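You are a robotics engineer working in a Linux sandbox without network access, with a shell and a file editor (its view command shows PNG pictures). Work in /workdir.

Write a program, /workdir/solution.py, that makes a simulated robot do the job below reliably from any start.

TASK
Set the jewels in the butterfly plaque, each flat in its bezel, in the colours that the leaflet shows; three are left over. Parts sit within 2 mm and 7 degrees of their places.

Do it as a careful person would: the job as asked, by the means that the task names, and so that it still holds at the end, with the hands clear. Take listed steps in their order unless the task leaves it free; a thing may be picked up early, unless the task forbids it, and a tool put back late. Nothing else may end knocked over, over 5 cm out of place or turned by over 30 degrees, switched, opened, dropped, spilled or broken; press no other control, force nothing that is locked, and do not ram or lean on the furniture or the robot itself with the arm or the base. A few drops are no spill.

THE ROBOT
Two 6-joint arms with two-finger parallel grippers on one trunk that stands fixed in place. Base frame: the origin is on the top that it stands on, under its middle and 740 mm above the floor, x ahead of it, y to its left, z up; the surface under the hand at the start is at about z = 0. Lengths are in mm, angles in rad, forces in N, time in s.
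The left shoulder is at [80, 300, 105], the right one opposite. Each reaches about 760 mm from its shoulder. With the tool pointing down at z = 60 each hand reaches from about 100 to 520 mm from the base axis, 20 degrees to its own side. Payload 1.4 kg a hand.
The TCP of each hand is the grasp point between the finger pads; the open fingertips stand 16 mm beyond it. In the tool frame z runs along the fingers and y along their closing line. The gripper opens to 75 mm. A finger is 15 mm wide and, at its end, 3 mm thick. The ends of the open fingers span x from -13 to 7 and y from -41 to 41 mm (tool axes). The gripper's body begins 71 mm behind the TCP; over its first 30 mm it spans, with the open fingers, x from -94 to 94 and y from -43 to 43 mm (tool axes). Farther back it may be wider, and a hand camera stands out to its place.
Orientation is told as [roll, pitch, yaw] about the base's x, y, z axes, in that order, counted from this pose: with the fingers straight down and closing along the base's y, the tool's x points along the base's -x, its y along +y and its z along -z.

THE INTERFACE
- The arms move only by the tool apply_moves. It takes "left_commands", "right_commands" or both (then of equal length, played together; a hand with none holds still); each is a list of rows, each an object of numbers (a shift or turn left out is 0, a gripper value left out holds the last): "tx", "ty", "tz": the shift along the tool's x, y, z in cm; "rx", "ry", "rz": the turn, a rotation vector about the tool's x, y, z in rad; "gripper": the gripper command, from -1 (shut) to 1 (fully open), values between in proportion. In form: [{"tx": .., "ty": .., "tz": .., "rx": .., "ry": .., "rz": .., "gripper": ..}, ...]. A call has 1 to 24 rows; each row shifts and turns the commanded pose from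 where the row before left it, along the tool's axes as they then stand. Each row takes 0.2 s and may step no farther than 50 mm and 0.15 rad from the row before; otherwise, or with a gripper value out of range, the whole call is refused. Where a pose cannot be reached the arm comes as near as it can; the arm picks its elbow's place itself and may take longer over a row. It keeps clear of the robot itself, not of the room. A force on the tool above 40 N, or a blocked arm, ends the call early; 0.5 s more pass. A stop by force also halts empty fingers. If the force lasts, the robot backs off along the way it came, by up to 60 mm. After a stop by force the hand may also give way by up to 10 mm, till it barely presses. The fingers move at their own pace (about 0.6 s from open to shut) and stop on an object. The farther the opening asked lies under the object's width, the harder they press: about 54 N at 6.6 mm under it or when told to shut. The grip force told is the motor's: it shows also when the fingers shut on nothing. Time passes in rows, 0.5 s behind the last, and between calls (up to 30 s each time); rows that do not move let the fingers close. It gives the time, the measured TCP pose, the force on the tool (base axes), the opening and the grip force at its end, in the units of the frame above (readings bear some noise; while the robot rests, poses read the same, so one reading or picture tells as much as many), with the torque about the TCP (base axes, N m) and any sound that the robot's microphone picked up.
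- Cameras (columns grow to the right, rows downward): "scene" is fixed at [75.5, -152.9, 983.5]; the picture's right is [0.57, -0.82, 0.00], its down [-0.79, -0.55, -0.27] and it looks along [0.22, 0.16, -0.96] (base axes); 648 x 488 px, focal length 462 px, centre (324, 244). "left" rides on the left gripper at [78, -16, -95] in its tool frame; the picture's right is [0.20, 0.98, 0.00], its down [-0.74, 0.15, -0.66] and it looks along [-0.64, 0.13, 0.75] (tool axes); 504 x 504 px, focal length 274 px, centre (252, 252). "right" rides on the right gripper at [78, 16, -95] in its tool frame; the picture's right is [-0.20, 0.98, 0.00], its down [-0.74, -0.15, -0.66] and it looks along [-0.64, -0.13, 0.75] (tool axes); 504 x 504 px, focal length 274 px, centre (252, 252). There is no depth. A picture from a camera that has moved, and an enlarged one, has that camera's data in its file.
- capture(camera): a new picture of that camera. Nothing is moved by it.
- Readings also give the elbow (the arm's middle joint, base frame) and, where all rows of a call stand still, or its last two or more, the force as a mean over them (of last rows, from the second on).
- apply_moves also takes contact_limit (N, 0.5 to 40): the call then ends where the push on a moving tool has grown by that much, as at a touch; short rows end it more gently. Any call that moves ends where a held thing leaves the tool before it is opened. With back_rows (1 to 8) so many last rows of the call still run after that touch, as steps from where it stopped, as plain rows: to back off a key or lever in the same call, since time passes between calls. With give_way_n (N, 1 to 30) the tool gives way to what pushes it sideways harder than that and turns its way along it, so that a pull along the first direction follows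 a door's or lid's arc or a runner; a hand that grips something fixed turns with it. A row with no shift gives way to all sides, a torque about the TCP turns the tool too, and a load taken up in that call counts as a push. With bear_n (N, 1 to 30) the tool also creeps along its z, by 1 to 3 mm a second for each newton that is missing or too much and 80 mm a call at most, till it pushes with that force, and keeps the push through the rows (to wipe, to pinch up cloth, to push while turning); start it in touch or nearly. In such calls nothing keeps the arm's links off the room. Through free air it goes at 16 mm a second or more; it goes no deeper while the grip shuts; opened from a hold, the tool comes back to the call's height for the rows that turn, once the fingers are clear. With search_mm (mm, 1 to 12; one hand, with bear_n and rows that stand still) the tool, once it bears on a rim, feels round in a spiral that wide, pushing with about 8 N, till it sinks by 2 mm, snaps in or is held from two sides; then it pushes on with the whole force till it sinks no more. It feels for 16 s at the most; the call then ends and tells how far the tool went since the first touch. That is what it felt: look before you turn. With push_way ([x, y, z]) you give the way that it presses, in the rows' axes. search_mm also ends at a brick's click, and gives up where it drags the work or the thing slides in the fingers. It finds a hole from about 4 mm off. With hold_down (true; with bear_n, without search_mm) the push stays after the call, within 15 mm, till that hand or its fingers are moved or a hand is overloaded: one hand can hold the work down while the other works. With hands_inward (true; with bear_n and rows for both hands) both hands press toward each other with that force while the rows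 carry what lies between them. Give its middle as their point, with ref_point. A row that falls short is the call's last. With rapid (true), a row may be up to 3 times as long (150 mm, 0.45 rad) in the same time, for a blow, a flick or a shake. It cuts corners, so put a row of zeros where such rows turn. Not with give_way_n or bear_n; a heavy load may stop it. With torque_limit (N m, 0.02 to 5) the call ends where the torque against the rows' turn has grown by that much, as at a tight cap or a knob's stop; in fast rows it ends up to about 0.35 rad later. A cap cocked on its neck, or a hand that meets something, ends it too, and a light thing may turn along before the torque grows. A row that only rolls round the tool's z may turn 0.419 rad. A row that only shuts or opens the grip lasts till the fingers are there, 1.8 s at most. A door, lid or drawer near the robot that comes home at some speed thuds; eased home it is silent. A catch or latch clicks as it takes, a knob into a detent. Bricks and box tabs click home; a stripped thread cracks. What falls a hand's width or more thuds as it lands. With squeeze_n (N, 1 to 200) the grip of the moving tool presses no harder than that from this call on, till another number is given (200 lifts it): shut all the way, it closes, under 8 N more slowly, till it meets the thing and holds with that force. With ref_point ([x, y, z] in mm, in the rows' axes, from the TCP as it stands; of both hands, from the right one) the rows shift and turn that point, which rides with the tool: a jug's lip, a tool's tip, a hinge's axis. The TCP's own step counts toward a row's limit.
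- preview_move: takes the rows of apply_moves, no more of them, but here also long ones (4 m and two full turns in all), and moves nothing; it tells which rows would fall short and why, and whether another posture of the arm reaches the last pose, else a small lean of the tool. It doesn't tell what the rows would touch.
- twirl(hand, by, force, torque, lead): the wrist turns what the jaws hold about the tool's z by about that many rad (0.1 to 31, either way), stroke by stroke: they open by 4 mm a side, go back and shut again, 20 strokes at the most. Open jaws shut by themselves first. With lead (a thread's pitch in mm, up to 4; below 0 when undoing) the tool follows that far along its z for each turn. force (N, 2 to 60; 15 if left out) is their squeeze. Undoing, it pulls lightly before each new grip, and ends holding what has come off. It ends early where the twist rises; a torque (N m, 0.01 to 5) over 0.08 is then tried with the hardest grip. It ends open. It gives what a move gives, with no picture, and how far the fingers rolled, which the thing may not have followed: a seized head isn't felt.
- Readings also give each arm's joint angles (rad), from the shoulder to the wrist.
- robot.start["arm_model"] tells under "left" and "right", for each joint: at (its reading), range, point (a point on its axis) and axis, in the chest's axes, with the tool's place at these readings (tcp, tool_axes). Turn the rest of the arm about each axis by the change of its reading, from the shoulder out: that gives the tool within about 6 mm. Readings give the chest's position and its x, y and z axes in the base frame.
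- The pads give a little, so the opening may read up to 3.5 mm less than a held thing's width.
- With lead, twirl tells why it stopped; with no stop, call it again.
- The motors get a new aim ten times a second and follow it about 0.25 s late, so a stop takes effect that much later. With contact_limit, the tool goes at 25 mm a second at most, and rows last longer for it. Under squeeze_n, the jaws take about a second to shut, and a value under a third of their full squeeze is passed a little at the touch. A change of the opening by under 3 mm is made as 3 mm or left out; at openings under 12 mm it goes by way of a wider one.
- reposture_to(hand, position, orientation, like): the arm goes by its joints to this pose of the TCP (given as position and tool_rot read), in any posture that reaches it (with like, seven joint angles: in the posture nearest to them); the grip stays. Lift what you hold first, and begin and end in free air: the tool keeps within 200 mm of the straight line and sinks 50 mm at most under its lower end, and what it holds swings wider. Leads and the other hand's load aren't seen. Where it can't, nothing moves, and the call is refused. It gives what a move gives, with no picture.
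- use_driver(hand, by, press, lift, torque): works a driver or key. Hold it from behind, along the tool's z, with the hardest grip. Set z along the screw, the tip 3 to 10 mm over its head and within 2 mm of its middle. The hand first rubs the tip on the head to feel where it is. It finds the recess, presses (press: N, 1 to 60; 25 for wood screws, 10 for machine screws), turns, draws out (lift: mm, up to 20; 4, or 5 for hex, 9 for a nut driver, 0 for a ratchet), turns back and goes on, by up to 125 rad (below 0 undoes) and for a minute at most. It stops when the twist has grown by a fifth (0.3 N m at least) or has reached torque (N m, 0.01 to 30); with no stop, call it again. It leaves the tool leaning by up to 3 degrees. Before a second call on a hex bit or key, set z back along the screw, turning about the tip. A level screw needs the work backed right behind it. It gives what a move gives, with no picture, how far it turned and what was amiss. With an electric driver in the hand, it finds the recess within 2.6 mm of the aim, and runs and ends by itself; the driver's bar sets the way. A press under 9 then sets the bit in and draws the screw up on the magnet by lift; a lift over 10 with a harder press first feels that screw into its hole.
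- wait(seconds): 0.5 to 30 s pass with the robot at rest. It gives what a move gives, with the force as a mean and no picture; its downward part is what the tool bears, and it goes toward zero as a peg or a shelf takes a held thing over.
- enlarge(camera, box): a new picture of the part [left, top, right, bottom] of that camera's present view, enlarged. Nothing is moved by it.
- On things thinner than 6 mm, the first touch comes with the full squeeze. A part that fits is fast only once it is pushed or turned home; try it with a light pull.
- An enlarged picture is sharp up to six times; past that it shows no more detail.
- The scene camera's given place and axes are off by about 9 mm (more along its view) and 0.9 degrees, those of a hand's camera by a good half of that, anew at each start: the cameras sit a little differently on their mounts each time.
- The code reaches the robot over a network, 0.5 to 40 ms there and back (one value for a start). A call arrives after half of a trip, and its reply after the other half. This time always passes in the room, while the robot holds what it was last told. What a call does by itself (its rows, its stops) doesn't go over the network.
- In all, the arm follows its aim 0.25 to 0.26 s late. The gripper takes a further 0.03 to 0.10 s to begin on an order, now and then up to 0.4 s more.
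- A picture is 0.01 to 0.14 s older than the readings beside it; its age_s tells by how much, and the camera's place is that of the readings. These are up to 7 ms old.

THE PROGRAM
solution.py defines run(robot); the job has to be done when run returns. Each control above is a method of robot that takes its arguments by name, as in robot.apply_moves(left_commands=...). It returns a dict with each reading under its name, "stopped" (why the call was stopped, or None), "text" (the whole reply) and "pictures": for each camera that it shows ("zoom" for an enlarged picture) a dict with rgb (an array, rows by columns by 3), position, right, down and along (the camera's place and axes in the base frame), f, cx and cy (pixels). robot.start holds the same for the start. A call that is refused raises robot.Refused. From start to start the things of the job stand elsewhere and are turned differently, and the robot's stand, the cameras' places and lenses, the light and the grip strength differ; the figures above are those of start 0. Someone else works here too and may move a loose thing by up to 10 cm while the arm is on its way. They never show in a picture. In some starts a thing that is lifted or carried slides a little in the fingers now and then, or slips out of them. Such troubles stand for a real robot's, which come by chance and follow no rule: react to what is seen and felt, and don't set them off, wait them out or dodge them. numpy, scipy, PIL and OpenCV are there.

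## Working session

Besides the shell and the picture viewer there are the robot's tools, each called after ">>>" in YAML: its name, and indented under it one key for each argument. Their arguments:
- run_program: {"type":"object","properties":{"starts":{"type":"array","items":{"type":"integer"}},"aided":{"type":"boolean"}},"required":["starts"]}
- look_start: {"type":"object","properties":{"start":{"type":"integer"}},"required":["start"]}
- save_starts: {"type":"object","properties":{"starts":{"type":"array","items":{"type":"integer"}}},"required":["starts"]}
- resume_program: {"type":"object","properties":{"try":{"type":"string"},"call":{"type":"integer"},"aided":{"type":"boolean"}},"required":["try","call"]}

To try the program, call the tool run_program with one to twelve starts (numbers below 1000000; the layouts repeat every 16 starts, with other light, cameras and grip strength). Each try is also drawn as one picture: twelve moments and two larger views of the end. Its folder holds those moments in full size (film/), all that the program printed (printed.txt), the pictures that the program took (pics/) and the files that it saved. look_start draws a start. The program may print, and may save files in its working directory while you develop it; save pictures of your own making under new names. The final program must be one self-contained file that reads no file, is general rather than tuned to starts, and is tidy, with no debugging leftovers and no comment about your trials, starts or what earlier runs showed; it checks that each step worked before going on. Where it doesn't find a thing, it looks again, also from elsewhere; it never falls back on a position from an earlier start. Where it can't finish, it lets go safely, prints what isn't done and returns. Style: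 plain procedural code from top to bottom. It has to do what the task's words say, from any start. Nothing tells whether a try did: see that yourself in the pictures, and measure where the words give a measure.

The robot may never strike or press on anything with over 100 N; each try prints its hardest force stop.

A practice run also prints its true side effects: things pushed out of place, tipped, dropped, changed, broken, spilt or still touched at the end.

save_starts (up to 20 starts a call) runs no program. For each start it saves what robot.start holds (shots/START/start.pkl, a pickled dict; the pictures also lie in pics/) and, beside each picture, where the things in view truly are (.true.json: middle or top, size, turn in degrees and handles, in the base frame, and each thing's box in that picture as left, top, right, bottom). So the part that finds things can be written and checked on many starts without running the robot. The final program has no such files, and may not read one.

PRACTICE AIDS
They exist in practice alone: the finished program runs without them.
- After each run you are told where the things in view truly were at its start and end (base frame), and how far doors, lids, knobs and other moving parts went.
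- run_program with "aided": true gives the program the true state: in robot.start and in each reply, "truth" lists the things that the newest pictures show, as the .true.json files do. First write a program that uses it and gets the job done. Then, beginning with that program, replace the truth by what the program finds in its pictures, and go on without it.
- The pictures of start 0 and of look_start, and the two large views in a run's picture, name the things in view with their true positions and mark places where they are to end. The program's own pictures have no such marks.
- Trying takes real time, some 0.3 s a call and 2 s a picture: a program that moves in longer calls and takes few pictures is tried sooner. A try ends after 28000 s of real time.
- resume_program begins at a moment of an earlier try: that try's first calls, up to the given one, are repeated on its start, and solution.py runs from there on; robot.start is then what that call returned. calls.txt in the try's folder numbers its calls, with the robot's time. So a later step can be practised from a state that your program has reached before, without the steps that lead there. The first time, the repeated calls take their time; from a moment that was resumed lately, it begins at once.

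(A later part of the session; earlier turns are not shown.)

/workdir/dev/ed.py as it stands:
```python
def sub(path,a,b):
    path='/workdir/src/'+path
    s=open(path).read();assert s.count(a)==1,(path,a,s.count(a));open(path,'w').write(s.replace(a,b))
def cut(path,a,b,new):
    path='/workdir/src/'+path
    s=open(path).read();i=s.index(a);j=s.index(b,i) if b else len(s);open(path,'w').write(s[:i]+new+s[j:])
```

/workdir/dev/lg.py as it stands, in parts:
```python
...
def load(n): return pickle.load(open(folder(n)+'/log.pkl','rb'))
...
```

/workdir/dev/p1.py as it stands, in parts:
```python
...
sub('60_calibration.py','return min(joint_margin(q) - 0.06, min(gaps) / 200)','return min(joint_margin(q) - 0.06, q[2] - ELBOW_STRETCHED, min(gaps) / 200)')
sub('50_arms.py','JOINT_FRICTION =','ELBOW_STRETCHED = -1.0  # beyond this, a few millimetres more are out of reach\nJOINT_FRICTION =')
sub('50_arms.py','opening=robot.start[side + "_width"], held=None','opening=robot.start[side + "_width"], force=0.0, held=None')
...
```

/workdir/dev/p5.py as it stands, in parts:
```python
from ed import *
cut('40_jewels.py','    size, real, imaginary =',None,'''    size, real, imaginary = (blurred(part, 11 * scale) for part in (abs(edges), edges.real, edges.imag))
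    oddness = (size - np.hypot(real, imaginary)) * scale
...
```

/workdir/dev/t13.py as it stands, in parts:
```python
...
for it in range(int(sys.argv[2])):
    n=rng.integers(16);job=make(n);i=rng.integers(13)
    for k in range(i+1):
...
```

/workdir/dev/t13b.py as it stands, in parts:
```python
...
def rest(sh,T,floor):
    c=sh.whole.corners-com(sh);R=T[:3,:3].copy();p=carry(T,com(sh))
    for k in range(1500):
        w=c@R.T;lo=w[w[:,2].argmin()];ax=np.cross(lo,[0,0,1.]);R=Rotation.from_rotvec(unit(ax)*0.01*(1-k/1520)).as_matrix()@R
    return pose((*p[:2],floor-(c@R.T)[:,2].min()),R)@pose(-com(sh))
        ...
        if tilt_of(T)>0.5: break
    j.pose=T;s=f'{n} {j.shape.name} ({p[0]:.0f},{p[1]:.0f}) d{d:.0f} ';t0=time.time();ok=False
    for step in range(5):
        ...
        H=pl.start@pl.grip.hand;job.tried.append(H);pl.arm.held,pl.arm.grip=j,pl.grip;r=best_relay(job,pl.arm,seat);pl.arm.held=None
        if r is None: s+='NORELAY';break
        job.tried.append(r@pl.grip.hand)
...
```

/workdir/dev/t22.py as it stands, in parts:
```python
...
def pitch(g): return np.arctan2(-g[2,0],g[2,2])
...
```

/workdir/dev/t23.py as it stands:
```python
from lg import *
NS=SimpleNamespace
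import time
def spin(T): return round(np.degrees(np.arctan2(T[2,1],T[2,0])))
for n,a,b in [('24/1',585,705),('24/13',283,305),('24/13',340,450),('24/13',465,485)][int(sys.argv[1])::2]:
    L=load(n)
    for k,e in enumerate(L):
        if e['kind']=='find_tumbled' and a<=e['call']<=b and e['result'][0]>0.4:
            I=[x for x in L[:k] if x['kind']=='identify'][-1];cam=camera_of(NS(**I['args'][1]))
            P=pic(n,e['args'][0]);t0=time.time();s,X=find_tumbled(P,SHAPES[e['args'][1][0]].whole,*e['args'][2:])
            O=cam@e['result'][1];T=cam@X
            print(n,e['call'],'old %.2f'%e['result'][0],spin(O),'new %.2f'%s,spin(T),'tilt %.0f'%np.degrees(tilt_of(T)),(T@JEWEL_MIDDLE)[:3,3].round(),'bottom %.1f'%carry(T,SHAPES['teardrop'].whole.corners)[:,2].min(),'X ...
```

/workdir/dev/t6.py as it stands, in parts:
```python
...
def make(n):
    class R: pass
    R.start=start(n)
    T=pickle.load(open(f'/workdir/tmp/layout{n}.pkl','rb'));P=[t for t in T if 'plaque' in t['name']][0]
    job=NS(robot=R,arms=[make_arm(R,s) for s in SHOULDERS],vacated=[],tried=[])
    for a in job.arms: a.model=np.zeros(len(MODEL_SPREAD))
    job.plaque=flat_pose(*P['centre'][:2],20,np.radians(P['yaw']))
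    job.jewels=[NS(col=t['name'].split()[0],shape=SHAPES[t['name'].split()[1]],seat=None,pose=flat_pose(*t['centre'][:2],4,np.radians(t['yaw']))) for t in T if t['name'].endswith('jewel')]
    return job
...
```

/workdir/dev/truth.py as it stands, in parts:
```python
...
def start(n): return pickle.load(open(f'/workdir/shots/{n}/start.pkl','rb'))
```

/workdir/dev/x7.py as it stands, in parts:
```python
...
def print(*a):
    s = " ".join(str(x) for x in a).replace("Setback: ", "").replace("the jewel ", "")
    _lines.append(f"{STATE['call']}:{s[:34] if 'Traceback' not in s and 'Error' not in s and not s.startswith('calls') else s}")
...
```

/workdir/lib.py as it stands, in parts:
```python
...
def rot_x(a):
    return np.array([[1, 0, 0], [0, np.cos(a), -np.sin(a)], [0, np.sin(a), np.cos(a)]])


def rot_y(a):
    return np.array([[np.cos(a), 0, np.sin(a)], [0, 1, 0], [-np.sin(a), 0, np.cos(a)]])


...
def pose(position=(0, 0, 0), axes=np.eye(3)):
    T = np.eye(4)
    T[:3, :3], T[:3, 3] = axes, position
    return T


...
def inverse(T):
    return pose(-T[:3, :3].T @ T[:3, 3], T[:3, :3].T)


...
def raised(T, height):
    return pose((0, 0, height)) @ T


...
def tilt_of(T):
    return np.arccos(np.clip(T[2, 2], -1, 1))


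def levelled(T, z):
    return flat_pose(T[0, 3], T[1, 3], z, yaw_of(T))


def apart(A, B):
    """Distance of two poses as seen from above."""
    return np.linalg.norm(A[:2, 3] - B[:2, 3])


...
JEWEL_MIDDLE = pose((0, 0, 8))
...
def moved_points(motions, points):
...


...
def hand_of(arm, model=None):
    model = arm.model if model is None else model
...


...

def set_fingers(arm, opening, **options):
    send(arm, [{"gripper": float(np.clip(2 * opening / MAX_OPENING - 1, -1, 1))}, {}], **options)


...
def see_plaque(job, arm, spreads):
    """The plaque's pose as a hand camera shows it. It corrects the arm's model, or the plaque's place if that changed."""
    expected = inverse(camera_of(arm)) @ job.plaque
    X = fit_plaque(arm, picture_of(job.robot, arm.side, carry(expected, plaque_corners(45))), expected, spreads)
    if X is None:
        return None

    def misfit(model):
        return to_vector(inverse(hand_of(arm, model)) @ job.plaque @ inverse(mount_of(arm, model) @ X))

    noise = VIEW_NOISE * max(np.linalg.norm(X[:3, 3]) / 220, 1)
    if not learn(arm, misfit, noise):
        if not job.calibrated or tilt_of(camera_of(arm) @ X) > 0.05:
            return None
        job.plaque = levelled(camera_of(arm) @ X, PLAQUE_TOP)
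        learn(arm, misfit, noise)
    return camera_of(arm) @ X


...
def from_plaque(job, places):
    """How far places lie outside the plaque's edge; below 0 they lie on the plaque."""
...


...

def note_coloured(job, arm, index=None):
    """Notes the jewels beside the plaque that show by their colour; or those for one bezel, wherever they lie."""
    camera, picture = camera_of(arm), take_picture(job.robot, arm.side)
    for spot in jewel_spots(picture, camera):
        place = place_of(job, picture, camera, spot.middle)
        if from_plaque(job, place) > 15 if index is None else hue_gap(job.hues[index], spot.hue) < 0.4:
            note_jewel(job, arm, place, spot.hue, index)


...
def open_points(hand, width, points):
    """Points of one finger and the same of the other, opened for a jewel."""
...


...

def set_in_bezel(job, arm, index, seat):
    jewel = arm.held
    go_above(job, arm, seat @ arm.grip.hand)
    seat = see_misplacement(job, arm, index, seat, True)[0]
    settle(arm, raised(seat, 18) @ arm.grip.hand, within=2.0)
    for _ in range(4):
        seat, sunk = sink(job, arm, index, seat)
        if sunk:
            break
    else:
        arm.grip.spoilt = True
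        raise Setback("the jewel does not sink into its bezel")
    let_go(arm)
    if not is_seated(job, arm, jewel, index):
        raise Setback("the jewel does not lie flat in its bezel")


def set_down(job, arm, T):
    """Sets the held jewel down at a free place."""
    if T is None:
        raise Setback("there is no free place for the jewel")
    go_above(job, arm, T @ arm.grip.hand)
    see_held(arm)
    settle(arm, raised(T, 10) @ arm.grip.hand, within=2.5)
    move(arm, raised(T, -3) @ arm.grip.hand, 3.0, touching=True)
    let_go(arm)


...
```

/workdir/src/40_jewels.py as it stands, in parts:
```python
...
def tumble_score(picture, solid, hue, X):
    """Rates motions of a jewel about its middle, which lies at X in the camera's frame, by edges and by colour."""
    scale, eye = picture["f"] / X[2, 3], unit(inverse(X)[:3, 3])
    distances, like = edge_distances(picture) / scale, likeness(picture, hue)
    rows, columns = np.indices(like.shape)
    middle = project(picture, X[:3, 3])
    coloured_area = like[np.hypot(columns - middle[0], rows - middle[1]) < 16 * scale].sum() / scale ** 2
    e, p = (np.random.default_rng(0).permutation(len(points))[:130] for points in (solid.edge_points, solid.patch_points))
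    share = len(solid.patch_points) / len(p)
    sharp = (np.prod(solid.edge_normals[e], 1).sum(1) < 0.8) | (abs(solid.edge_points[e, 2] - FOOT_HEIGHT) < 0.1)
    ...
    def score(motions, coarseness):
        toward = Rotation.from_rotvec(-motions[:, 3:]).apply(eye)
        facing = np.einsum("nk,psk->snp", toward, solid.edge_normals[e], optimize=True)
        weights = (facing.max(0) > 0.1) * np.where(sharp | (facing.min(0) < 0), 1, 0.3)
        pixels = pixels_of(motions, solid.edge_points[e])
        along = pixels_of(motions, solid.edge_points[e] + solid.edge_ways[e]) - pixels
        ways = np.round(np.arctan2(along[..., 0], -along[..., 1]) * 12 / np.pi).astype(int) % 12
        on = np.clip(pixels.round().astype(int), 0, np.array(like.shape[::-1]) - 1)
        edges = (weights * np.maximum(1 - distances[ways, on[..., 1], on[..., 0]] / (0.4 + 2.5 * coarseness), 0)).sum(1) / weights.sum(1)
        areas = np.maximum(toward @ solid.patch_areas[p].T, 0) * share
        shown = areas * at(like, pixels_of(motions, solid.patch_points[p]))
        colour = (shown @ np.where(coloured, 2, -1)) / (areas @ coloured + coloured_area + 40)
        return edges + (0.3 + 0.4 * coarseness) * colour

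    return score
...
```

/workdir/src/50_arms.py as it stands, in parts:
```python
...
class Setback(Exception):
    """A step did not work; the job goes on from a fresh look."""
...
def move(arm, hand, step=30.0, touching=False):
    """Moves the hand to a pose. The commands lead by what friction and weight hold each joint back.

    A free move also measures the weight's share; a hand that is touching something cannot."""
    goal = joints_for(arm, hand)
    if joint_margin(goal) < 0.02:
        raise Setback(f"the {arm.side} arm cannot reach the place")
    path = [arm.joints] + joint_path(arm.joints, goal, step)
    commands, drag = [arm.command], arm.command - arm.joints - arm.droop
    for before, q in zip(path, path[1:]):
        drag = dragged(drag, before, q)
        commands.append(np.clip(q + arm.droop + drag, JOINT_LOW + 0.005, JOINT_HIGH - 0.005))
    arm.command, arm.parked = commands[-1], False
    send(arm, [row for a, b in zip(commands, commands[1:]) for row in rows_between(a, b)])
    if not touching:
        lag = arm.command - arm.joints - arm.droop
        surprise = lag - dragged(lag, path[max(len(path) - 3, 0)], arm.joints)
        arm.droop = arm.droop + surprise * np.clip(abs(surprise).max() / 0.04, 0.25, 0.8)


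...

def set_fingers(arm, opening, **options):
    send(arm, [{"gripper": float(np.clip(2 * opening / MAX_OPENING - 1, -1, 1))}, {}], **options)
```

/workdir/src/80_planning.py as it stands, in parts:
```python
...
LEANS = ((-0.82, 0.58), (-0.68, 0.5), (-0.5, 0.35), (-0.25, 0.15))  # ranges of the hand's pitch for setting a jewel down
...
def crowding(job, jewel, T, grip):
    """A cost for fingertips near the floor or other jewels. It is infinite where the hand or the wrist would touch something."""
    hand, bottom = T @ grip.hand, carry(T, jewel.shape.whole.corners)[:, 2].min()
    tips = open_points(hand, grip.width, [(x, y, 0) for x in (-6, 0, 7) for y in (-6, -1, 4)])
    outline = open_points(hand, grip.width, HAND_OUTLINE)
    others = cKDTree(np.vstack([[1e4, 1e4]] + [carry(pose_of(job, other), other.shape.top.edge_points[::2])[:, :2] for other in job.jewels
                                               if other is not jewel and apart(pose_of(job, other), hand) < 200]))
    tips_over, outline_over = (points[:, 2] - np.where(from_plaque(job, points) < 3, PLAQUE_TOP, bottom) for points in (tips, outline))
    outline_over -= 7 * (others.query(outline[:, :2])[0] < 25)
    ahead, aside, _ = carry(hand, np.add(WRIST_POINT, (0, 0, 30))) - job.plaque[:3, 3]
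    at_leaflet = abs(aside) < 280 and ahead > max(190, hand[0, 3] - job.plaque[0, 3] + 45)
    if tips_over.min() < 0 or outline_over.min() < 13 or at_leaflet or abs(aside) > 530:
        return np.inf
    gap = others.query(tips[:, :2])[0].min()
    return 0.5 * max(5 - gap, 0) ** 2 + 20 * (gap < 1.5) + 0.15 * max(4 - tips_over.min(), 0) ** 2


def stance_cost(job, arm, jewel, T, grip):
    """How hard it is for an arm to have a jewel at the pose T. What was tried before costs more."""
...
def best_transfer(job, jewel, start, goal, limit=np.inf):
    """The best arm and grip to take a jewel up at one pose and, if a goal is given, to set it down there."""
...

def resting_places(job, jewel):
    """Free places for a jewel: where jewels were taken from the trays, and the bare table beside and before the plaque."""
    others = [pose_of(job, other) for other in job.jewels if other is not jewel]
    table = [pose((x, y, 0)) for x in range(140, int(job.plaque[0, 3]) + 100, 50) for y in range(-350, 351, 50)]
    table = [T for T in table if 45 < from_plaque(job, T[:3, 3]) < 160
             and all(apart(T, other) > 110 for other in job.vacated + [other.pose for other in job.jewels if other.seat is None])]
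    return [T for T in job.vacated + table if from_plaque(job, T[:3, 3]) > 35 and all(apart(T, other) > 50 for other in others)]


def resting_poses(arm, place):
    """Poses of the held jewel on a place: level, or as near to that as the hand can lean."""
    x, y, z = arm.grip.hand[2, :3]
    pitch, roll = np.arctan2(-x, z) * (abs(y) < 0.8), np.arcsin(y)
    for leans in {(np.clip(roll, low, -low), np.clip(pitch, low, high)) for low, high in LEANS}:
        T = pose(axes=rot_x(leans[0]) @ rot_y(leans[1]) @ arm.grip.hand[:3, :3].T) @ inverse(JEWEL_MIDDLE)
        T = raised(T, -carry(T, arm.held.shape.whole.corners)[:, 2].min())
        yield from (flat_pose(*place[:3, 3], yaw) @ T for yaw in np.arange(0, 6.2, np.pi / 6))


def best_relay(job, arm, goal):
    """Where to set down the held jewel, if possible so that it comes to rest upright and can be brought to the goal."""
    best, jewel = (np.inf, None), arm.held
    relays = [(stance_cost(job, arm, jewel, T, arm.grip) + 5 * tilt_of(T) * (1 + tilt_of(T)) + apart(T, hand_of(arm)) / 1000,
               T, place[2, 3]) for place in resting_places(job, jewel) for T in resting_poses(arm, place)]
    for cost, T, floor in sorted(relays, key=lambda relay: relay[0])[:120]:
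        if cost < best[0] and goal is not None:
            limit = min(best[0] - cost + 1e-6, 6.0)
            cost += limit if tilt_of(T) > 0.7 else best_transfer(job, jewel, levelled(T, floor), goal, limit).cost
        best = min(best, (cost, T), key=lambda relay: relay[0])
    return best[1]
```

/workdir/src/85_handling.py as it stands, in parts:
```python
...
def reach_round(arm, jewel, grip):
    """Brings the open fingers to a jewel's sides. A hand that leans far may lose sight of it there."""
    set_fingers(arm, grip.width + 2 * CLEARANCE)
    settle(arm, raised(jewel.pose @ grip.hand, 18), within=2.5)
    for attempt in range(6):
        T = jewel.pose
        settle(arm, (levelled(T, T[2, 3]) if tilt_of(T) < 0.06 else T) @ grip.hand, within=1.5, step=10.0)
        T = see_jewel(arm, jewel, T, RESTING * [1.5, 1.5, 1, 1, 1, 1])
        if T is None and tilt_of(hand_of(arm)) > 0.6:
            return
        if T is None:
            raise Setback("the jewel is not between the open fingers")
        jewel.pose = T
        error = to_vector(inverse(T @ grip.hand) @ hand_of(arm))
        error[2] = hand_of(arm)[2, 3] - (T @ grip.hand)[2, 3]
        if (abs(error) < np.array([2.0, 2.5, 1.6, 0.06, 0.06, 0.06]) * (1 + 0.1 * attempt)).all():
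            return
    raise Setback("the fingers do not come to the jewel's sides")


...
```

```bash
cd /workdir/dev; cat t9.py; cp ../tmp/src_run023/40_jewels.py ../src/40_jewels.py; cat > e.py <<'EOF'
from ed import *
f='40_jewels.py'
sub(f,'''    """Rates motions of a jewel about its middle, which lies at X in the camera's frame, by edges and by colour."""''',
'''    """Rates motions of a jewel about its middle, which lies at X in the camera's frame with z upward.

    It goes by edges and by colour, and by how low the jewel would rest."""''')
sub(f,'''        return edges + (0.3 + 0.4 * coarseness) * colour
''','''        height = -moved_points(motions * [0, 0, 0, 1, 1, 1], solid.corners - JEWEL_MIDDLE[:3, 3])[..., 2].min(1)
        return edges + (0.3 + 0.4 * coarseness) * colour - W * np.maximum(height - 13.5, 0)
''')
EOF
python3 e.py; ../build.sh; sed -i 's/^import time/import time;lib.W=float(sys.argv[2])/; s/print(n,e\[.call.\],.old.*/print(e["call"],spin(O),">",spin(T),"%.2f"%s,end=" | ")/' t23.py; export OMP_NUM_THREADS=1; for w in 0.03 0.08; do python3 t23.py 0 $w > ../tmp/o.txt & python3 t23.py 1 $w; wait; cat ../tmp/o.txt; echo; echo; done
```

```text
from dd import *
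import time
D=drops();ims=[];ok=0;rng=np.random.default_rng(1)
sel=[int(a) for a in sys.argv[1:]] or [i for i,e in enumerate(D) if e['truth']['tilt']>20 or i%4==0];out=[];neg=[]
for i in sel:
    e=D[i];P=pic(e['n'],e['zoom']);cam=e['camera'];t=e['truth'];c=np.array(t['centre']);sh=SHAPES[t['name'].split()[1]]
    if sh.name!=e['shape']: continue
    f='/workdir/tmp/cen%d.npy'%i
    c0=np.load(f) if os.path.exists(f) else c
    t0=time.time();s,Xj=find_tumbled(P,sh.whole,e['hue'],inverse(cam)@pose(c0+np.r_[rng.normal(size=2)*3,0]),e['fingers']);T=cam@Xj
    tl=np.degrees(tilt_of(T));good=abs(tl-t['tilt'])<8;ok+=good
    if good: np.save(f,carry(T,[0,0,8]))
    out.append(f"{i}:{s:.2f},{lib.RATING:.2f}"+('' if good else f"!{tl:.0f}/{t['tilt']}"))
    if not good or len(sel)<20:
        im=bright(P['rgb']);dots(im,jewel_edges(P,sh.whole,Xj,e['fingers'])[1],(255,0,255),1.2);im=im[100:404,100:404].copy();cv2.putText(im,f"{i} {sh.name[:4]} {s:.2f}",(3,22),0,0.7,(255,0,0),2);ims.append(im)
    if c[2]>22:
        B=[(e['plaque']@S)[:3,3] for S in SEATS];B=[b for b in B if 36<np.linalg.norm(b[:2]-c[:2])<52]
        if B:
            s,_=find_tumbled(P,sh.whole,e['hue'],inverse(cam)@pose(B[0]+[0,0,6]),e['fingers']);neg.append(f"{i}:{s:.2f},{lib.RATING:.2f}")
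print(' '.join(out));print(ok,len(out),time.time()-t0);print('neg',' '.join(neg))
if ims: show(ims[:24],6,size=252)
285 -99 > -99 0.77 | 289 37 > -99 0.81 | 295 -99 > -99 0.81 | 301 -99 > -99 0.82 | 468 -112 > -112 0.48 | 473 -169 > 30 0.65 | 478 -112 > -112 0.66 | 483 -111 > -111 0.67 | 592 113 > 113 0.78 | 598 -56 > 112 0.74 | 605 112 > 112 0.74 | 610 -24 > 111 0.63 | 615 -59 > -58 0.66 | 620 112 > -58 0.66 | 653 142 > 113 0.64 | 659 112 > 112 0.78 | 666 112 > 112 0.68 | 680 133 > 112 0.68 | 685 113 > 113 0.84 | 690 -24 > 112 0.63 | 695 112 > 98 0.60 | 701 111 > 111 0.73 | 342 43 > -113 0.59 | 345 124 > -113 0.59 | 350 -172 > 26 0.54 | 355 18 > -113 0.68 | 361 -108 > -114 0.44 | 361 -120 > -111 0.39 | 384 -113 > -113 0.65 | 425 -9 > -9 0.55 | 428 46 > 43 0.50 | 433 -113 > -113 0.66 | 438 -84 > -112 0.62 | 443 -112 > -112 0.65 | 448 -112 > -112 0.66 | 

285 -99 > -99 0.77 | 289 37 > -99 0.80 | 295 -99 > -99 0.80 | 301 -99 > -99 0.82 | 468 -112 > -112 0.71 | 473 -169 > -112 0.65 | 478 -112 > -112 0.66 | 483 -111 > -111 0.67 | 592 113 > 113 0.78 | 598 -56 > 112 0.74 | 605 112 > 112 0.74 | 610 -24 > 111 0.63 | 615 -59 > -59 0.63 | 620 112 > 112 0.74 | 653 142 > 113 0.64 | 659 112 > 112 0.78 | 666 112 > 112 0.68 | 680 133 > 112 0.68 | 685 113 > 113 0.84 | 690 -24 > 111 0.62 | 695 112 > 112 0.75 | 701 111 > 111 0.73 | 342 43 > -113 0.59 | 345 124 > -113 0.59 | 350 -172 > -113 0.59 | 355 18 > -113 0.68 | 361 -108 > -111 0.53 | 361 -120 > -100 0.40 | 384 -113 > -113 0.65 | 425 -9 > -8 0.55 | 428 46 > -113 0.46 | 433 -113 > -113 0.66 | 438 -84 > -112 0.62 | 443 -112 > -112 0.65 | 448 -112 > -112 0.66 | 
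```

```bash
cd /workdir/dev; cat > e.py <<'EOF'
from ed import *
sub('40_jewels.py','W * np.maximum(height - 13.5, 0)','0.07 * np.clip(height - 13.5, 0, 2.5)')
EOF
python3 e.py; ../build.sh; sed -i 's/,{lib.RATING:.2f}//g' t9.py; export OMP_NUM_THREADS=1; (python3 t23.py 0 0; python3 t23.py 1 0) > ../tmp/o.txt & python3 t9.py; wait; cat ../tmp/o.txt
```

```text
0:0.82 1:0.80 2:0.85 3:0.78 4:0.67 5:0.60 6:0.77 7:0.63 8:0.91 9:0.42 10:0.48 12:0.82 16:0.92 18:0.73 19:0.73 20:0.79 22:0.56 23:0.73 24:0.91 27:0.78 28:0.91 29:0.77 30:0.70 32:0.44!172/8 36:0.76 37:0.69 38:0.68 40:0.82 41:0.65 42:0.62 44:0.94 48:0.83 50:0.57 51:0.68 52:0.78 53:0.65 54:0.56 56:0.82 57:0.79 58:0.56 60:0.83 64:0.74 65:0.85 66:0.72 68:0.83
44 45 3.202799081802368
neg 1:0.31 2:0.43 12:0.39 16:0.33 22:0.23 23:0.31 29:0.25 30:0.60 32:0.30 37:0.36 38:0.30 41:0.25 42:0.29 44:0.37 53:0.36 54:0.29 64:0.26 68:0.38
592 113 > 113 0.78 | 598 -56 > 112 0.74 | 605 112 > 112 0.74 | 610 -24 > 111 0.63 | 615 -59 > 112 0.69 | 620 112 > 112 0.74 | 653 142 > 113 0.64 | 659 112 > 112 0.78 | 666 112 > 112 0.69 | 680 133 > 112 0.68 | 685 113 > 113 0.84 | 690 -24 > 111 0.62 | 695 112 > 112 0.75 | 701 111 > 111 0.73 | 342 43 > -113 0.59 | 345 124 > -113 0.59 | 350 -172 > -172 0.59 | 355 18 > -113 0.68 | 361 -108 > -113 0.49 | 361 -120 > -100 0.40 | 384 -113 > -113 0.65 | 425 -9 > -9 0.55 | 428 46 > 46 0.47 | 433 -113 > -113 0.66 | 438 -84 > -94 0.61 | 443 -112 > -112 0.65 | 448 -112 > -112 0.66 | 285 -99 > -99 0.77 | 289 37 > -99 0.81 | 295 -99 > -99 0.80 | 301 -99 > -99 0.82 | 468 -112 > -112 0.71 | 473 -169 > -112 0.65 | 478 -112 > -112 0.66 | 483 -111 > -111 0.67 | 
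```

```bash
cd /workdir/dev; python3 - <<'EOF'
from lg import *
for n in ('24/4','24/13'):
    L=load(n);last={}
    for e in L:
        for t in e.get('r',{}).get('truth',[]) if isinstance(e.get('r'),dict) else []:
            if t['name'].startswith(('red','orange sq','teal')) and t['centre'][1]<60 and t['name'][0]=='r':
                c=t['centre']
                if t['name'] in last and np.linalg.norm(np.array(c)-last[t['name']][1])>1.5: print(n,t['name'],last[t['name']],e['call'],c)
                last[t['name']]=(e['call'],c)
EOF
```

```text
24/4 red oblong jewel (113, [205.0, -212.0, 12.0]) 114 [199.0, -227.0, 12.0]
24/4 red oblong jewel (115, [199.0, -227.0, 12.0]) 116 [194.0, -233.0, 12.0]
24/13 red oblong jewel (305, [135.0, -74.0, 12.0]) 306 [135.0, -72.0, 12.0]
```

```bash
cd /workdir/dev; python3 tr.py 24/4 98 122 | cut -c1-170 | grep -v "jewel .* top"
```

```text
98   move r [ 395.3 -168.     8.2] err [3.6 2.1 4.4] [ 0.6 -0.9 -0.6] droop [-0. 13.  1. 19. -1. -3.] F [1. 0. 2.]
99   move r [ 395.3 -168.     8.2] err [3.  3.  3.8] [ 0.6 -0.9 -0.6] droop [-3. 15.  1. 28.  0. -2.] F [-0.  1.  1.]
100   move r [ 395.3 -168.     8.2] err [2.9 2.7 3.6] [ 0.5 -0.8 -0.7] droop [-3. 16.  6. 31.  2.  0.] F [ 0. -0.  2.]
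102     jewel marquise whole 0.54 [0.2, -1.0, 1.0, 0.6, -0.2, 0.0]
102   move r [ 394.3 -167.4    7.1] err [3.4 2.4 2.5] [ 0.5 -0.8 -0.4] droop [-3. 16.  7. 40.  2. -2.] F [0. 1. 1.]
103   move r [ 394.3 -167.4    7.1] err [3.3 2.3 2. ] [ 0.4 -0.7 -0.7] droop [-3. 15.  9. 47.  2.  0.] F [1. 1. 1.]
104   move r [ 394.3 -167.4    7.1] err [3.2 2.3 2. ] [ 0.5 -0.6 -0.6] droop [-3. 15.  9. 53.  2. -0.] F [1. 1. 1.]
105   move r [ 394.3 -167.4    7.1] err [3.1 2.2 2. ] [ 0.4 -0.6 -0.6] droop [-3. 13. 12. 58.  3.  3.] F [2. 2. 2.]
106   move r [ 394.3 -167.4    7.1] err [2.2 2.6 1.7] [ 0.5 -0.6 -0.2] droop [-5. 13. 12. 66.  2.  2.] F [1. 2. 2.]
108     jewel marquise whole 0.55 [-0.4, -0.0, -0.2, 0.0, -0.0, -0.1]
108   move r [ 394.2 -167.7    7.3] err [1.6 1.6 1.5] [ 0.4 -0.6 -0.2] droop [-5. 14. 11. 73.  1.  1.] F [3. 2. 2.]
109   move r [ 394.2 -167.7    7.3] err [1.1 1.4 0.8] [ 0.4 -0.3 -0.2] droop [-5. 13. 11. 75.  1.  2.] F [1. 1. 2.]
110   move r [ 394.2 -167.7    7.3] err [1.  1.3 0.9] [ 0.3 -0.3 -0.2] droop [-5. 14. 11. 77.  1.  1.] F [1. 2. 1.]
112     jewel marquise whole 0.55 [-0.2, 0.7, 0.3, 0.0, -0.0, 0.1]
112 fingers 0 -> 0.0 
113 fingers 54.9 -> 54.4 
114 fingers 75.0 -> 75.0 
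115   move r [ 385.7 -187.9   62. ] err [-17.  -12.7 -16.1] [-2.8  4.1  3. ] droop [-4.  0. -0. 20.  7.  5.] F [-0.  1.  0.]
116 fingers 75.0 -> 74.8 
117 PICK  the jewel lies turned
117 fingers 75.0 -> 74.8 
118   move r [ 368.  -200.8   62. ] err [-4.2 -2.9 -3.2] [-0.5  1.   0.6] droop [-3. -0. -2. 13.  5.  4.] F [ 0. -1. -1.]
119   move r [ 394.3 -168.6   62. ] err [-2.9 -1.5 -0.8] [-0.1  0.4  1. ] droop [-3.  1. -3. 10.  3. -1.] F [-0. -1. -0.]
120 identify right [ 393. -168.    9.] -131 ('marquise', array([ 418., -174.,   -1.]))
121     tumbled marquise whole 0.70 [25.6, -6.1, 8.9, -162.2, 77.8, -1.2]
121 fingers 75.0 -> 75.0 
122 fingers 75.0 -> 74.8 
```

View /workdir/tmp/a.png

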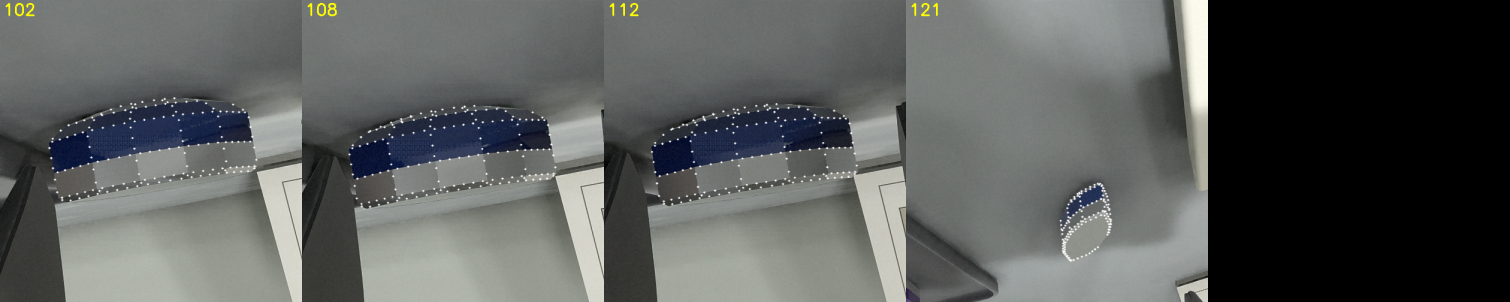

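```bash
cd /workdir/dev; cat > t24.py <<'EOF'
from lg import *
NS=SimpleNamespace
R=[];S=[]
for f in sorted(glob.glob('../runs/02[034]*/log.pkl')):
    n=f.split('/')[2].replace('_start','/');L=load(n)
    for k,e in enumerate(L):
        if e['kind'] in('pick','set_in_bezel','set_down'):
            end=[i for i in range(k+1,len(L)) if L[i]['kind'] in('pick','recover','set_down','set_in_bezel','let_go','inspect') or L[i]['kind']=='set_fingers' and L[i]['args'][1]==0]
            M=[x for x in L[k:end[0] if end else None] if x['kind']=='move' and 'after' in x]
            side=M[-1]['args'][0]['side'] if M else None
            M=[x for x in M if x['args'][0]['side']==side]
            lo=[i for i,x in enumerate(M) if x['args'][1][2,3]<55]
            if not lo: continue
            d0=M[lo[0]]['args'][0]['droop'];w=max(abs(x['after'][0]['droop']-d0).max() for x in M[lo[0]:])*1000
            ws=0;start=None
            for x in M[lo[0]:]:
                if start is None or not np.allclose(start['args'][1],x['args'][1]): start=x
                ws=max(ws,abs(x['after'][0]['droop']-start['args'][0]['droop']).max()*1000)
            sp=e['args'][1]['grip']['spoilt']
            R.append((e['kind'],sp,bool(e.get('error')),w,ws,n,e['call'],e.get('error','')[-22:]))
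    load.cache_clear()
for kind in('pick','set_in_bezel','set_down'):
    for sp in(False,True):
        A=np.array([r[3:5] for r in R if r[:3]==(kind,sp,False)])
        if len(A): print(kind,sp,len(A),np.percentile(A,[50,90,99,100],axis=0).T.round())
for r in sorted(R,key=lambda r:-r[3])[:22]: print(r[0][:8],int(r[1]),round(r[3]),round(r[4]),*r[5:])
EOF
python3 t24.py | tr '\n' ';' | sed 's/; \[/ [/g' | tr ';' '\n'
```

```text
pick False 291 [[  3.  10.  35. 162.] [  2.   8.  34.  47.]]
pick True 89 [[ 4. 10. 39. 51.] [ 3.  9. 28. 33.]]
set_in_bezel False 179 [[ 4. 12. 37. 81.] [ 3. 10. 33. 63.]]
set_down False 14 [[ 2.  5. 12. 13.] [ 2.  5. 12. 13.]]
set_down True 87 [[ 2.  8. 20. 79.] [ 2.  8. 20. 79.]]
pick 0 248 69 020/140 369 s now the measured one
pick 0 239 51 020/140 238 s now the measured one
pick 0 216 51 020/140 323 e to the jewel's sides
pick 0 215 54 020/140 104 s now the measured one
pick 0 203 49 020/140 481 s now the measured one
pick 0 175 45 020/140 64 s now the measured one
pick 0 167 34 020/140 974 e to the jewel's sides
pick 0 162 47 020/140 1066 
pick 0 158 36 020/140 930 s now the measured one
pick 0 154 58 020/140 440 s now the measured one
pick 0 154 36 020/140 194 s now the measured one
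pick 0 151 38 020/140 149 s now the measured one
pick 0 149 43 020/140 1021 s now the measured one
pick 0 143 39 020/140 282 s now the measured one
pick 1 98 99 023/6 940 tween the open fingers
set_in_b 0 81 50 020/124 498 
set_down 1 79 79 023/3 703 
pick 1 77 34 024/4 91 e on the jewel's sides
set_in_b 0 63 63 020/28 443 
pick 1 62 62 023/12 1292 in the left hand's way
set_down 1 56 56 023/3 690 n the right hand's way
set_down 1 56 56 023/6 1523 in the left hand's way
```

```bash
cd /workdir/dev; sed -i 's/^for r in sorted(R.*/for r in [r for r in sorted(R,key=lambda r:-r[4]) if not r[2] and r[4]>18 and r[5]!="020\/140"]: print(r[0][:8],int(r[1]),round(r[3]),round(r[4]),*r[5:],end=" | ")/' t24.py; python3 t24.py | tail -1; python3 tr.py 20/28 443 466 | cut -c1-150 | grep -v "jewel .* top"
```

```text
set_down 1 79 79 023/3 703  | set_in_b 0 63 63 020/28 443  | set_in_b 0 81 50 020/124 498  | pick 0 35 35 023/12 500  | pick 0 28 34 020/136 185  | pick 0 37 34 024/13 642  | pick 1 51 33 023/6 800  | pick 0 20 32 023/12 860  | set_in_b 0 30 28 020/39 888  | pick 1 28 27 024/4 204  | pick 0 24 26 020/28 340  | set_in_b 0 28 26 023/12 1365  | set_in_b 0 23 25 020/124 337  | set_in_b 0 18 24 020/35 316  | set_in_b 0 21 22 023/12 881  | pick 1 28 22 024/13 201  | pick 0 41 21 020/124 252  | pick 0 19 19 020/45 412  | pick 1 37 18 023/6 528  | pick 0 11 18 023/6 769  | Traceback (most recent call last):
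  File "/workdir/dev/tr.py", line 15, in <module>
    p=e['args'][0];P=pic(n,p);nm,part=e['args'][1];solid=getattr(SHAPES[nm],part);X0=e['args'][3];F=e['args'][-1]
                              ^^^^^^^
ValueError: too many values to unpack (expected 2)
```

```bash
cd /workdir/dev; cat > t25.py <<'EOF'
from lg import *
NS=SimpleNamespace
for n,a,b in [x.split(',') for x in sys.argv[1:]]:
    L=load(n);print(n)
    for e in L:
        if e['kind']=='move' and int(a)<=e['call']<=int(b) and 'after' in e:
            A=NS(**e['after'][0]);H=hand_of(A);G=e['args'][1];print(' ',e['call'],A.side[0],G[:3,3].round(),'err',(H[:3,3]-G[:3,3]).round(1),'droop',(A.droop*1000).round(),'F %.0f'%A.force if hasattr(A,'force') else '')
EOF
python3 t25.py 20/28,443,460 23/12,500,512 20/136,185,196 24/13,642,654 | cut -c1-120
```

```text
20/28
  443 l [309. 245.  62.] err [ 0.7  0.1 -1.6] droop [-2. -0. -4.  2. -1.  2.] 
  444 l [ 360. -149.   62.] err [-1.8  1.  -1.6] droop [ -1.  32. -72.  38.  -0.   2.] 
  447 l [ 359. -150.   46.] err [-0.5 -0.6  5.9] droop [ -1.  18. -34.  12.   1.   2.] 
  448 l [ 359. -150.   46.] err [ 0.3 -0.9  2.4] droop [ -1.  11. -14.   1.   0.  -1.] 
  449 l [ 359. -150.   46.] err [-0.2  0.3 -3.8] droop [-1. -3. -9. -2.  1.  2.] 
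  450 l [ 359. -150.   46.] err [-0.3 -0.1  2.1] droop [ -1.  16. -40.  17.   1.   1.] 
  451 l [ 359. -150.   35.] err [ 0.1  0.8 -2.8] droop [ -1.  18. -45.  20.   1.   2.] 
  452 l [ 359. -150.   35.] err [-0.4  0.1  0.6] droop [ -1.  15. -43.  19.   0.   2.] 
  455 l [ 360. -150.   27.] err [ 0.9 -0.8  4.8] droop [ -1.  15. -43.  19.   0.   2.] 
  458 l [ 360. -149.   27.] err [ 0.7 -0.5  4.1] droop [ -1.  15. -43.  19.   0.   2.] 
23/12
  501 l [310. 300. 100.] err [-0. -0.  2.] droop [10. -5.  7. -7. -5. -4.] F 1
  502 r [ 547. -400.   62.] err [-0.1 -0.6 -4.9] droop [ -3.  15. -13.   3.   3.   7.] F 3
  505 r [ 547. -389.   31.] err [-1.6  0.1 -3.7] droop [ -3.  15. -20.   7.   3.   5.] F 0
  506 r [ 547. -389.   31.] err [-1.5  0.2 -3.7] droop [ -2.  15. -27.  11.   1.   2.] F 1
  507 r [ 547. -389.   31.] err [-1.7 -0.1 -3.5] droop [ -1.  24. -48.  20.   3.   3.] F 2
  508 r [ 547. -389.   31.] err [1.8 0.2 3.1] droop [ -2.  21. -38.  15.   3.   3.] F 2
  509 r [ 547. -389.   31.] err [ 2.3 -0.3  3. ] droop [ -0.  12. -19.   9.   2.   1.] F 1
  510 r [ 547. -389.   13.] err [-1.8 -1.   0. ] droop [  0.  12. -19.   7.   2.   1.] F 2
  511 r [ 547. -389.   13.] err [-1.2  0.6 -0.3] droop [ -0.  12. -18.   6.   3.   2.] F 0
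20/136
  186 l [208. 263.  62.] err [-0.3 -0.3  0.2] droop [ 3.  5. -9.  5. -2. -1.] 
  187 l [455. -66.  62.] err [-2.5 -0.7 -4.5] droop [  5.   6. -17.   9.  -1.  -3.] 
  188 l [455. -66.  62.] err [-0.4  0.6 -2.4] droop [  4.   4. -16.   7.  -1.  -3.] 
  191 l [460. -61.  30.] err [ 1.8  0.8 -0.1] droop [  3.   4. -16.   8.  -1.  -3.] 
  192 l [460. -61.  12.] err [ 0.4 -0.5  2.9] droop [  5.  32. -22.  13.  -4.  -5.] 
  193 l [460. -61.  12.] err [ 0.1  1.3 -7.1] droop [  4.  18. -10.   5.  -5.  -3.] 
  194 l [460. -61.  12.] err [-0.7  1.2 -6.1] droop [  4.  15. -11.   5.  -4.  -3.] 
  195 l [460. -61.  12.] err [-0.5 -0.  -5. ] droop [  5. -19.  -1.  -2.  -4.  -2.] 
  196 l [460. -61.  12.] err [ 0.7 -1.4  6.9] droop [  5. -13.  -2.  -1.  -4.  -2.] 
24/13
  643 r [ 310. -300.  100.] err [-1.5 -4.3 -0.2] droop [ 2.  4. -1. -4.  4.  1.] F 1
  644 l [424.   6.  62.] err [-6.4 -6.5 -3.4] droop [ 10.  17. -44.  23.   2.  -9.] F 2
  645 l [424.   6.  62.] err [-0.   1.2 -2.4] droop [  8.  23. -62.  34.   3.  -9.] F 2
  648 l [423.  10.  28.] err [ 2.  -0.5  0.7] droop [  9.   6. -28.  13.   1.  -5.] F 3
  649 l [423.  10.  10.] err [ 1.6 -0.9  4.3] droop [  9.   6. -25.  12.   1.  -5.] F 2
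  650 l [423.  10.  10.] err [ 0.9 -0.8 -0.5] droop [  9.  13. -29.  17.   1.  -7.] F 1
  653 l [424.  10.  23.] err [-0.1 -0.5  1.9] droop [  9.  13. -27.  15.   0.  -7.] F 1
```

```bash
cd /workdir/dev; cat > t26.py <<'EOF'
from lg import *
NS=SimpleNamespace
for f in sorted(glob.glob('../runs/02[034]*/log.pkl')):
    n=f.split('/')[2].replace('_start','/');L=load(n);G=[];ctx=None
    if n=='020/140': continue
    for e in L:
        if e['kind'] in('pick','set_in_bezel','set_down','recover','inspect','calibrate','note_coloured'): ctx=e
        if e['kind']=='move' and 'after' in e:
            if G and G[-1][-1]['end']==e['call'] and np.allclose(G[-1][0]['args'][1],e['args'][1]): G[-1].append(e)
            else: G.append([e]);e['ctx']=ctx
    for g in G:
        if len(g)>=5:
            P=np.array([hand_of(NS(**e['after'][0]))[:3,3] for e in g]);err=np.linalg.norm(P-g[0]['args'][1][:3,3],axis=1);c=g[0]['ctx']
            if err.min()>2.6: print(n,g[0]['call'],c['kind'][:8],c.get('error','')[-16:],'z %.0f tilt %.2f'%(g[0]['args'][1][2,3],tilt_of(g[0]['args'][1])),err.round(1),'moved %.1f'%np.linalg.norm(P-P[0],axis=1).max())
    load.cache_clear()
EOF
python3 t26.py
```

```text
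020/124 341 set_in_b  z 42 tilt 0.00 [3.7 5.4 4.  3.4 4.2] moved 9.1
020/136 192 pick  z 12 tilt 0.36 [2.9 7.2 6.2 5.  7.1] moved 10.1
020/35 230 set_in_b  z 35 tilt 0.24 [3.9 4.5 5.3 8.6 5.2] moved 12.4
023/12 505 pick  z 31 tilt 0.26 [4.1 3.9 3.9 3.6 3.7] moved 7.8
023/3 705 set_down  z 31 tilt 0.58 [6.3 5.5 5.6 4.4 4.2] moved 3.4
023/6 541 pick  z 27 tilt 0.83 [3.1 3.  3.  3.3 2.8] moved 0.4
023/6 805 pick  z 7 tilt 0.83 [3.4 3.5 3.4 3.3 2.7] moved 1.0
023/6 821 pick  z 6 tilt 0.82 [2.9 2.9 2.7 2.8 2.7] moved 0.6
023/6 947 pick the open fingers z 7 tilt 0.84 [9.3 8.9 8.3 7.9 7.7] moved 1.6
023/6 986 pick the open fingers z 8 tilt 0.69 [4.3 4.2 4.  3.9 4.3] moved 2.0
023/6 1533 set_down ed: out of reach z 32 tilt 0.82 [6.5 5.5 5.2 4.9 4.8] moved 2.6
024/4 96 pick he jewel's sides z 8 tilt 0.84 [6.8 6.5 6.1 5.7 5.4] moved 2.3
024/4 102 pick he jewel's sides z 7 tilt 0.83 [4.8 4.5 4.4 4.3 3.8] moved 1.5
```

```bash
cd /workdir/dev; cat > e.py <<'EOF'
from ed import *
f='50_arms.py'
cut(f,'    droop = arm.droop\n    for attempt in range(5):','def set_fingers','''    droop, errors = arm.droop, []
    for attempt in range(5):
        move(arm, hand, step)
        errors.append(hand_of(arm)[:3, 3] - hand[:3, 3])
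        if np.linalg.norm(errors[-1]) < within + 0.25 * attempt:
            break
        stuck = attempt == 4 and np.linalg.norm(np.ptp(errors, axis=0)) < 3 and np.linalg.norm(errors[-1]) > 3.5
        if stuck or attempt > 0 and arm.force > 7:
            arm.droop = droop
            raise Setback(f"something is in the {arm.side} hand's way")


''')
f='80_planning.py'
sub(f,'outline_over -= 7 *','outline_over -= 11 *')
cut(f,'def resting_places','def resting_poses','''def resting_places(job, jewel):
    """Free places for a jewel, each with a cost: where one was taken, amid four on a tray, and the table by the plaque."""
    loose = [other for other in job.jewels if other.seat is None]
    on_trays = job.vacated + [other.pose for other in loose if other.on_tray and other is not jewel]
    amid = [pose((a[:3, 3] + b[:3, 3]) / 2) for a, b in combinations(on_trays, 2) if 85 < apart(a, b) < 105]
    table = [pose((x, y, 0)) for x in range(140, int(job.plaque[0, 3]) + 100, 50) for y in range(-350, 351, 50)]
    table = [T for T in table if 45 < from_plaque(job, T[:3, 3]) < 160 and all(apart(T, other) > 110 for other in on_trays)]
    for T in job.vacated + amid + table:
        room = min([60] + [apart(T, other.pose) for other in loose if other is not jewel])
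        if room > 43 and from_plaque(job, T[:3, 3]) > 35:
            yield (60 - room) / 6, T


''')
cut(f,'def best_relay',None,'''def best_relay(job, arm, goal):
    """Where to set down the held jewel, if possible so that it comes to rest upright and can be brought to the goal.

    If the arm can get to no free place, that is where it was taken."""
    best, jewel, relays = (np.inf, arm.held.pose), arm.held, []
    for cost, place in resting_places(job, jewel):
        cost += apart(place, hand_of(arm)) / 1000
        relays += [(cost + stance_cost(job, arm, jewel, T, arm.grip) + 5 * tilt_of(T) * (1 + tilt_of(T)), T, place[2, 3])
                   for T in resting_poses(arm, place)]
    for cost, T, floor in sorted(relays, key=lambda relay: relay[0])[:150]:
        if cost < best[0] and goal is not None:
            limit = min(best[0] - cost + 1e-6, 6.0)
            cost += limit if tilt_of(T) > 0.7 else best_transfer(job, jewel, levelled(T, floor), goal, limit).cost
        best = min(best, (cost, T), key=lambda relay: relay[0])
    return best[1]
''')
sub('85_handling.py','''    if T is None:
        raise Setback("there is no free place for the jewel")
''','')
EOF
python3 e.py; ../build.sh; sed -i 's/seat=None,pose/seat=None,on_tray=True,pose/' t6.py; sed -i "s/j.pose=T;s=/j.pose=T;j.on_tray=False;s=/; s/if r is None: s+='NORELAY'/if r is j.pose: s+='NORELAY'/" t13.py; sed 's/i=rng.integers(13)/i=rng.integers(2)/; s/it<14/it<4/' t13.py > t13b.py; export OMP_NUM_THREADS=1; python3 t6.py | grep -o '^[0-9]*\|RELAY([^)]*)' | tr '\n' ' ' & python3 t13b.py 5 100 | cut -c1-200 > ../tmp/o.txt; wait; echo; cat ../tmp/o.txt
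```

```text
0 RELAY(r/0 0.0>1.3 1s) 1 2 3 RELAY(r/0 0.0>2.4 1s) 4 RELAY(r/3 0.0>1.9 1s) 5 RELAY(r/4 0.0>1.6 1s) 6 RELAY(r/0 0.0>1.3 1s) 7 RELAY(r/0 0.0>1.6 1s) 8 RELAY(r/-2 0.0>1.2 1s) 9 RELAY(r/3 0.0>1.2 1s) 10 11 RELAY(r/0 0.0>1.1 0s) 12 RELAY(r/-2 0.0>1.4 1s) 13 14 15 
10 oblong (213,-13) d-83 151 [l w30 -0.82 r-0.00>0.50 76] 90 [l w27 0.50 r-0.00>-0.82 14] 0 direct 1s
6 oblong (207,38) d31 90 [l w27 -0.82 r0.00>0.58 10] 0 direct 1s
12 marquise (391,-259) d63 120 [r w40 0.15 r0.00>-0.82 64] 90 [r w40 -0.00 r-0.00>-0.82 43] 0 direct 1s
6 oblong (289,129) d-53 151 [r w27 -0.68 r-0.00>0.58 79] 90 [l w27 -0.82 r-0.00>0.58 10] 0 direct 1s
14 oblong (188,-337) d155 52 NORELAY 0s
2 marquise (204,-120) d63 90 NORELAY 0s
14 oblong (163,-300) d128 90 [l w20 -0.68 r0.00>-0.00 82] 90 [l w27 -0.50 r-0.00>-0.82 72] 90 [r w27 -0.82 r0.00>0.58 10] 0 direct 2s
14 marquise (257,-376) d167 90 NORELAY 0s
4 marquise (257,-276) d178 90 NORELAY 0s
3 marquise (201,-104) d27 180 [r w17 -0.68 r0.00>0.58 108] 180 [l w17 -0.82 r-0.00>0.58 100] 90 [l w40 -0.68 r0.00>0.35 31] 0 direct 1s
0 marquise (243,-219) d251 90 NORELAY 0s
7 marquise (321,-176) d88 90 NORELAY 0s
[0.94 1.4  0.7 ] [1.   3.   1.84]
```

```bash
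cd /workdir/dev; python3 - <<'EOF'
s=open('t13b.py').read()
s=s.replace("if r is j.pose: s+='NORELAY';break","""if r is j.pose:
            pl.arm.held=j;PL=list(resting_places(job,j));RP=list(resting_poses(pl.arm,PL[0][1]))
            s+='NORELAY %s w%.0f lean %.2f places %d'%(pl.arm.side,pl.grip.width,pitch(H),len(PL))+str([(round(pitch(T@pl.grip.hand),2),round((T@pl.grip.hand)[2,1],2),round(tilt_of(T@pl.grip.hand),2),round(open_points(T@pl.grip.hand,pl.grip.width,[(x,4,0) for x in(-6,7)])[:,2].min()-PL[0][1][2,3],1)) for T in RP[::12]]).replace('np.float64','');break""")
open('t13c.py','w').write(s)
EOF
python3 t13c.py 5 100 | grep NOREL | cut -c1-260
```

```text
14 oblong (188,-337) d155 52 NORELAY right w30 lean 0.50 places 14[((-0.25), (-0.25), (0.35), (-0.7)), ((-0.33), (-0.39), (0.52), (-6.9))] 0s
2 marquise (204,-120) d63 90 NORELAY left w41 lean -0.68 places 13[((0.15), (-0.25), (0.29), (-0.1)), ((0.35), (-0.26), (0.43), (-2.1)), ((0.58), (-0.26), (0.63), (-4.2)), ((0.5), (-0.26), (0.56), (-3.5))] 0s
14 marquise (257,-376) d167 90 NORELAY right w39 lean 0.35 places 13[((-0.5), (0.48), (0.69), (-8.7)), ((-0.25), (0.25), (0.35), (-0.5)), ((-0.68), (0.5), (0.83), (-10.3)), ((-0.82), (0.5), (0.94), (-11.2))] 0s
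4 marquise (257,-276) d178 90 NORELAY right w41 lean -0.68 places 15[((0.5), (0.26), (0.56), (-3.5)), ((0.15), (0.25), (0.29), (-0.1)), ((0.35), (0.26), (0.43), (-2.1)), ((0.58), (0.26), (0.63), (-4.2))] 0s
0 marquise (243,-219) d251 90 NORELAY right w41 lean 0.35 places 23[((-0.82), (-0.26), (0.85), (-3.9)), ((-0.5), (-0.26), (0.56), (-2.0)), ((-0.68), (-0.26), (0.72), (-3.0)), ((-0.25), (-0.25), (0.35), (-0.4))] 1s
7 marquise (321,-176) d88 90 NORELAY right w39 lean 0.15 places 15[((-0.25), (-0.25), (0.35), (-0.9)), ((-0.68), (-0.5), (0.83), (-9.7)), ((-0.5), (-0.48), (0.69), (-8.3)), ((-0.82), (-0.5), (0.94), (-10.4))] 0s
```

```bash
cd /workdir/dev; cat > e.py <<'EOF'
from ed import *
f='80_planning.py'
cut(f,'    x, y, z = arm.grip.hand[2, :3]','        T = raised(T, -carry','''    x, y, z = arm.grip.hand[2, :3]
    if abs(y) > 0.8:  # the fingers are on its base and its crown
        leans = [rot_x(np.sign(y) * roll) for roll in (0, 0.5, 0.68)]
    else:
        leans = [rot_y(pitch) for pitch in {np.clip(np.arctan2(-x, z), *limits) for limits in LEANS}]
    for lean in leans:
        T = pose(axes=lean @ arm.grip.hand[:3, :3].T) @ inverse(JEWEL_MIDDLE)
''')
EOF
python3 e.py; ../build.sh; export OMP_NUM_THREADS=1; sed -i 's/it<14/it<0/' t13.py; python3 t13.py 7 150 | cut -c1-200 & python3 t13b.py 5 100 | cut -c1-200 > ../tmp/o.txt; wait; echo; cat ../tmp/o.txt
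```

```text
15 oval (287,360) d31 180 [l w21 -0.68 r-0.00>0.58 108] 180 [l w21 -0.82 r-0.00>0.58 100] 90 [l w31 0.58 r0.00>-0.82 10] 0 direct 2s
15 oblong (271,229) d-91 180 [l w18 -0.82 r-0.00>0.58 100] 90 [l w21 0.00 r-0.00>0.50 70] 90 [l w29 -0.00 r0.00>0.58 62] 90 [l w29 0.00 r0.00>0.58 62] 90 [l w29 -0.68 r0.00>0.50 27]  2s
[0.99 1.42 0.97] [1.   4.   4.01]

10 oblong (213,-13) d-83 151 [l w30 -0.82 r-0.00>0.58 75] 90 [l w27 -0.82 r0.00>0.50 14] 0 direct 1s
6 oblong (207,38) d31 90 [l w27 -0.82 r0.00>0.58 10] 0 direct 1s
12 marquise (391,-259) d63 120 [r w40 0.15 r0.00>-0.82 64] 90 [r w40 -0.00 r-0.00>-0.82 43] 0 direct 1s
6 oblong (289,129) d-53 151 [r w27 -0.68 r-0.00>0.58 79] 90 [l w27 -0.82 r-0.00>0.58 10] 0 direct 1s
14 oblong (163,-300) d128 90 [l w20 -0.68 r0.00>-0.00 82] 90 [l w27 -0.50 r-0.00>-0.82 72] 90 [r w27 -0.82 r0.00>0.58 10] 0 direct 1s
3 marquise (201,-104) d27 180 [r w17 -0.68 r0.00>0.58 108] 180 [l w17 -0.82 r-0.00>0.58 100] 90 [l w40 -0.68 r-0.00>0.35 31] 0 direct 1s
[1.   1.45 0.69] [1.   3.   1.47]
```

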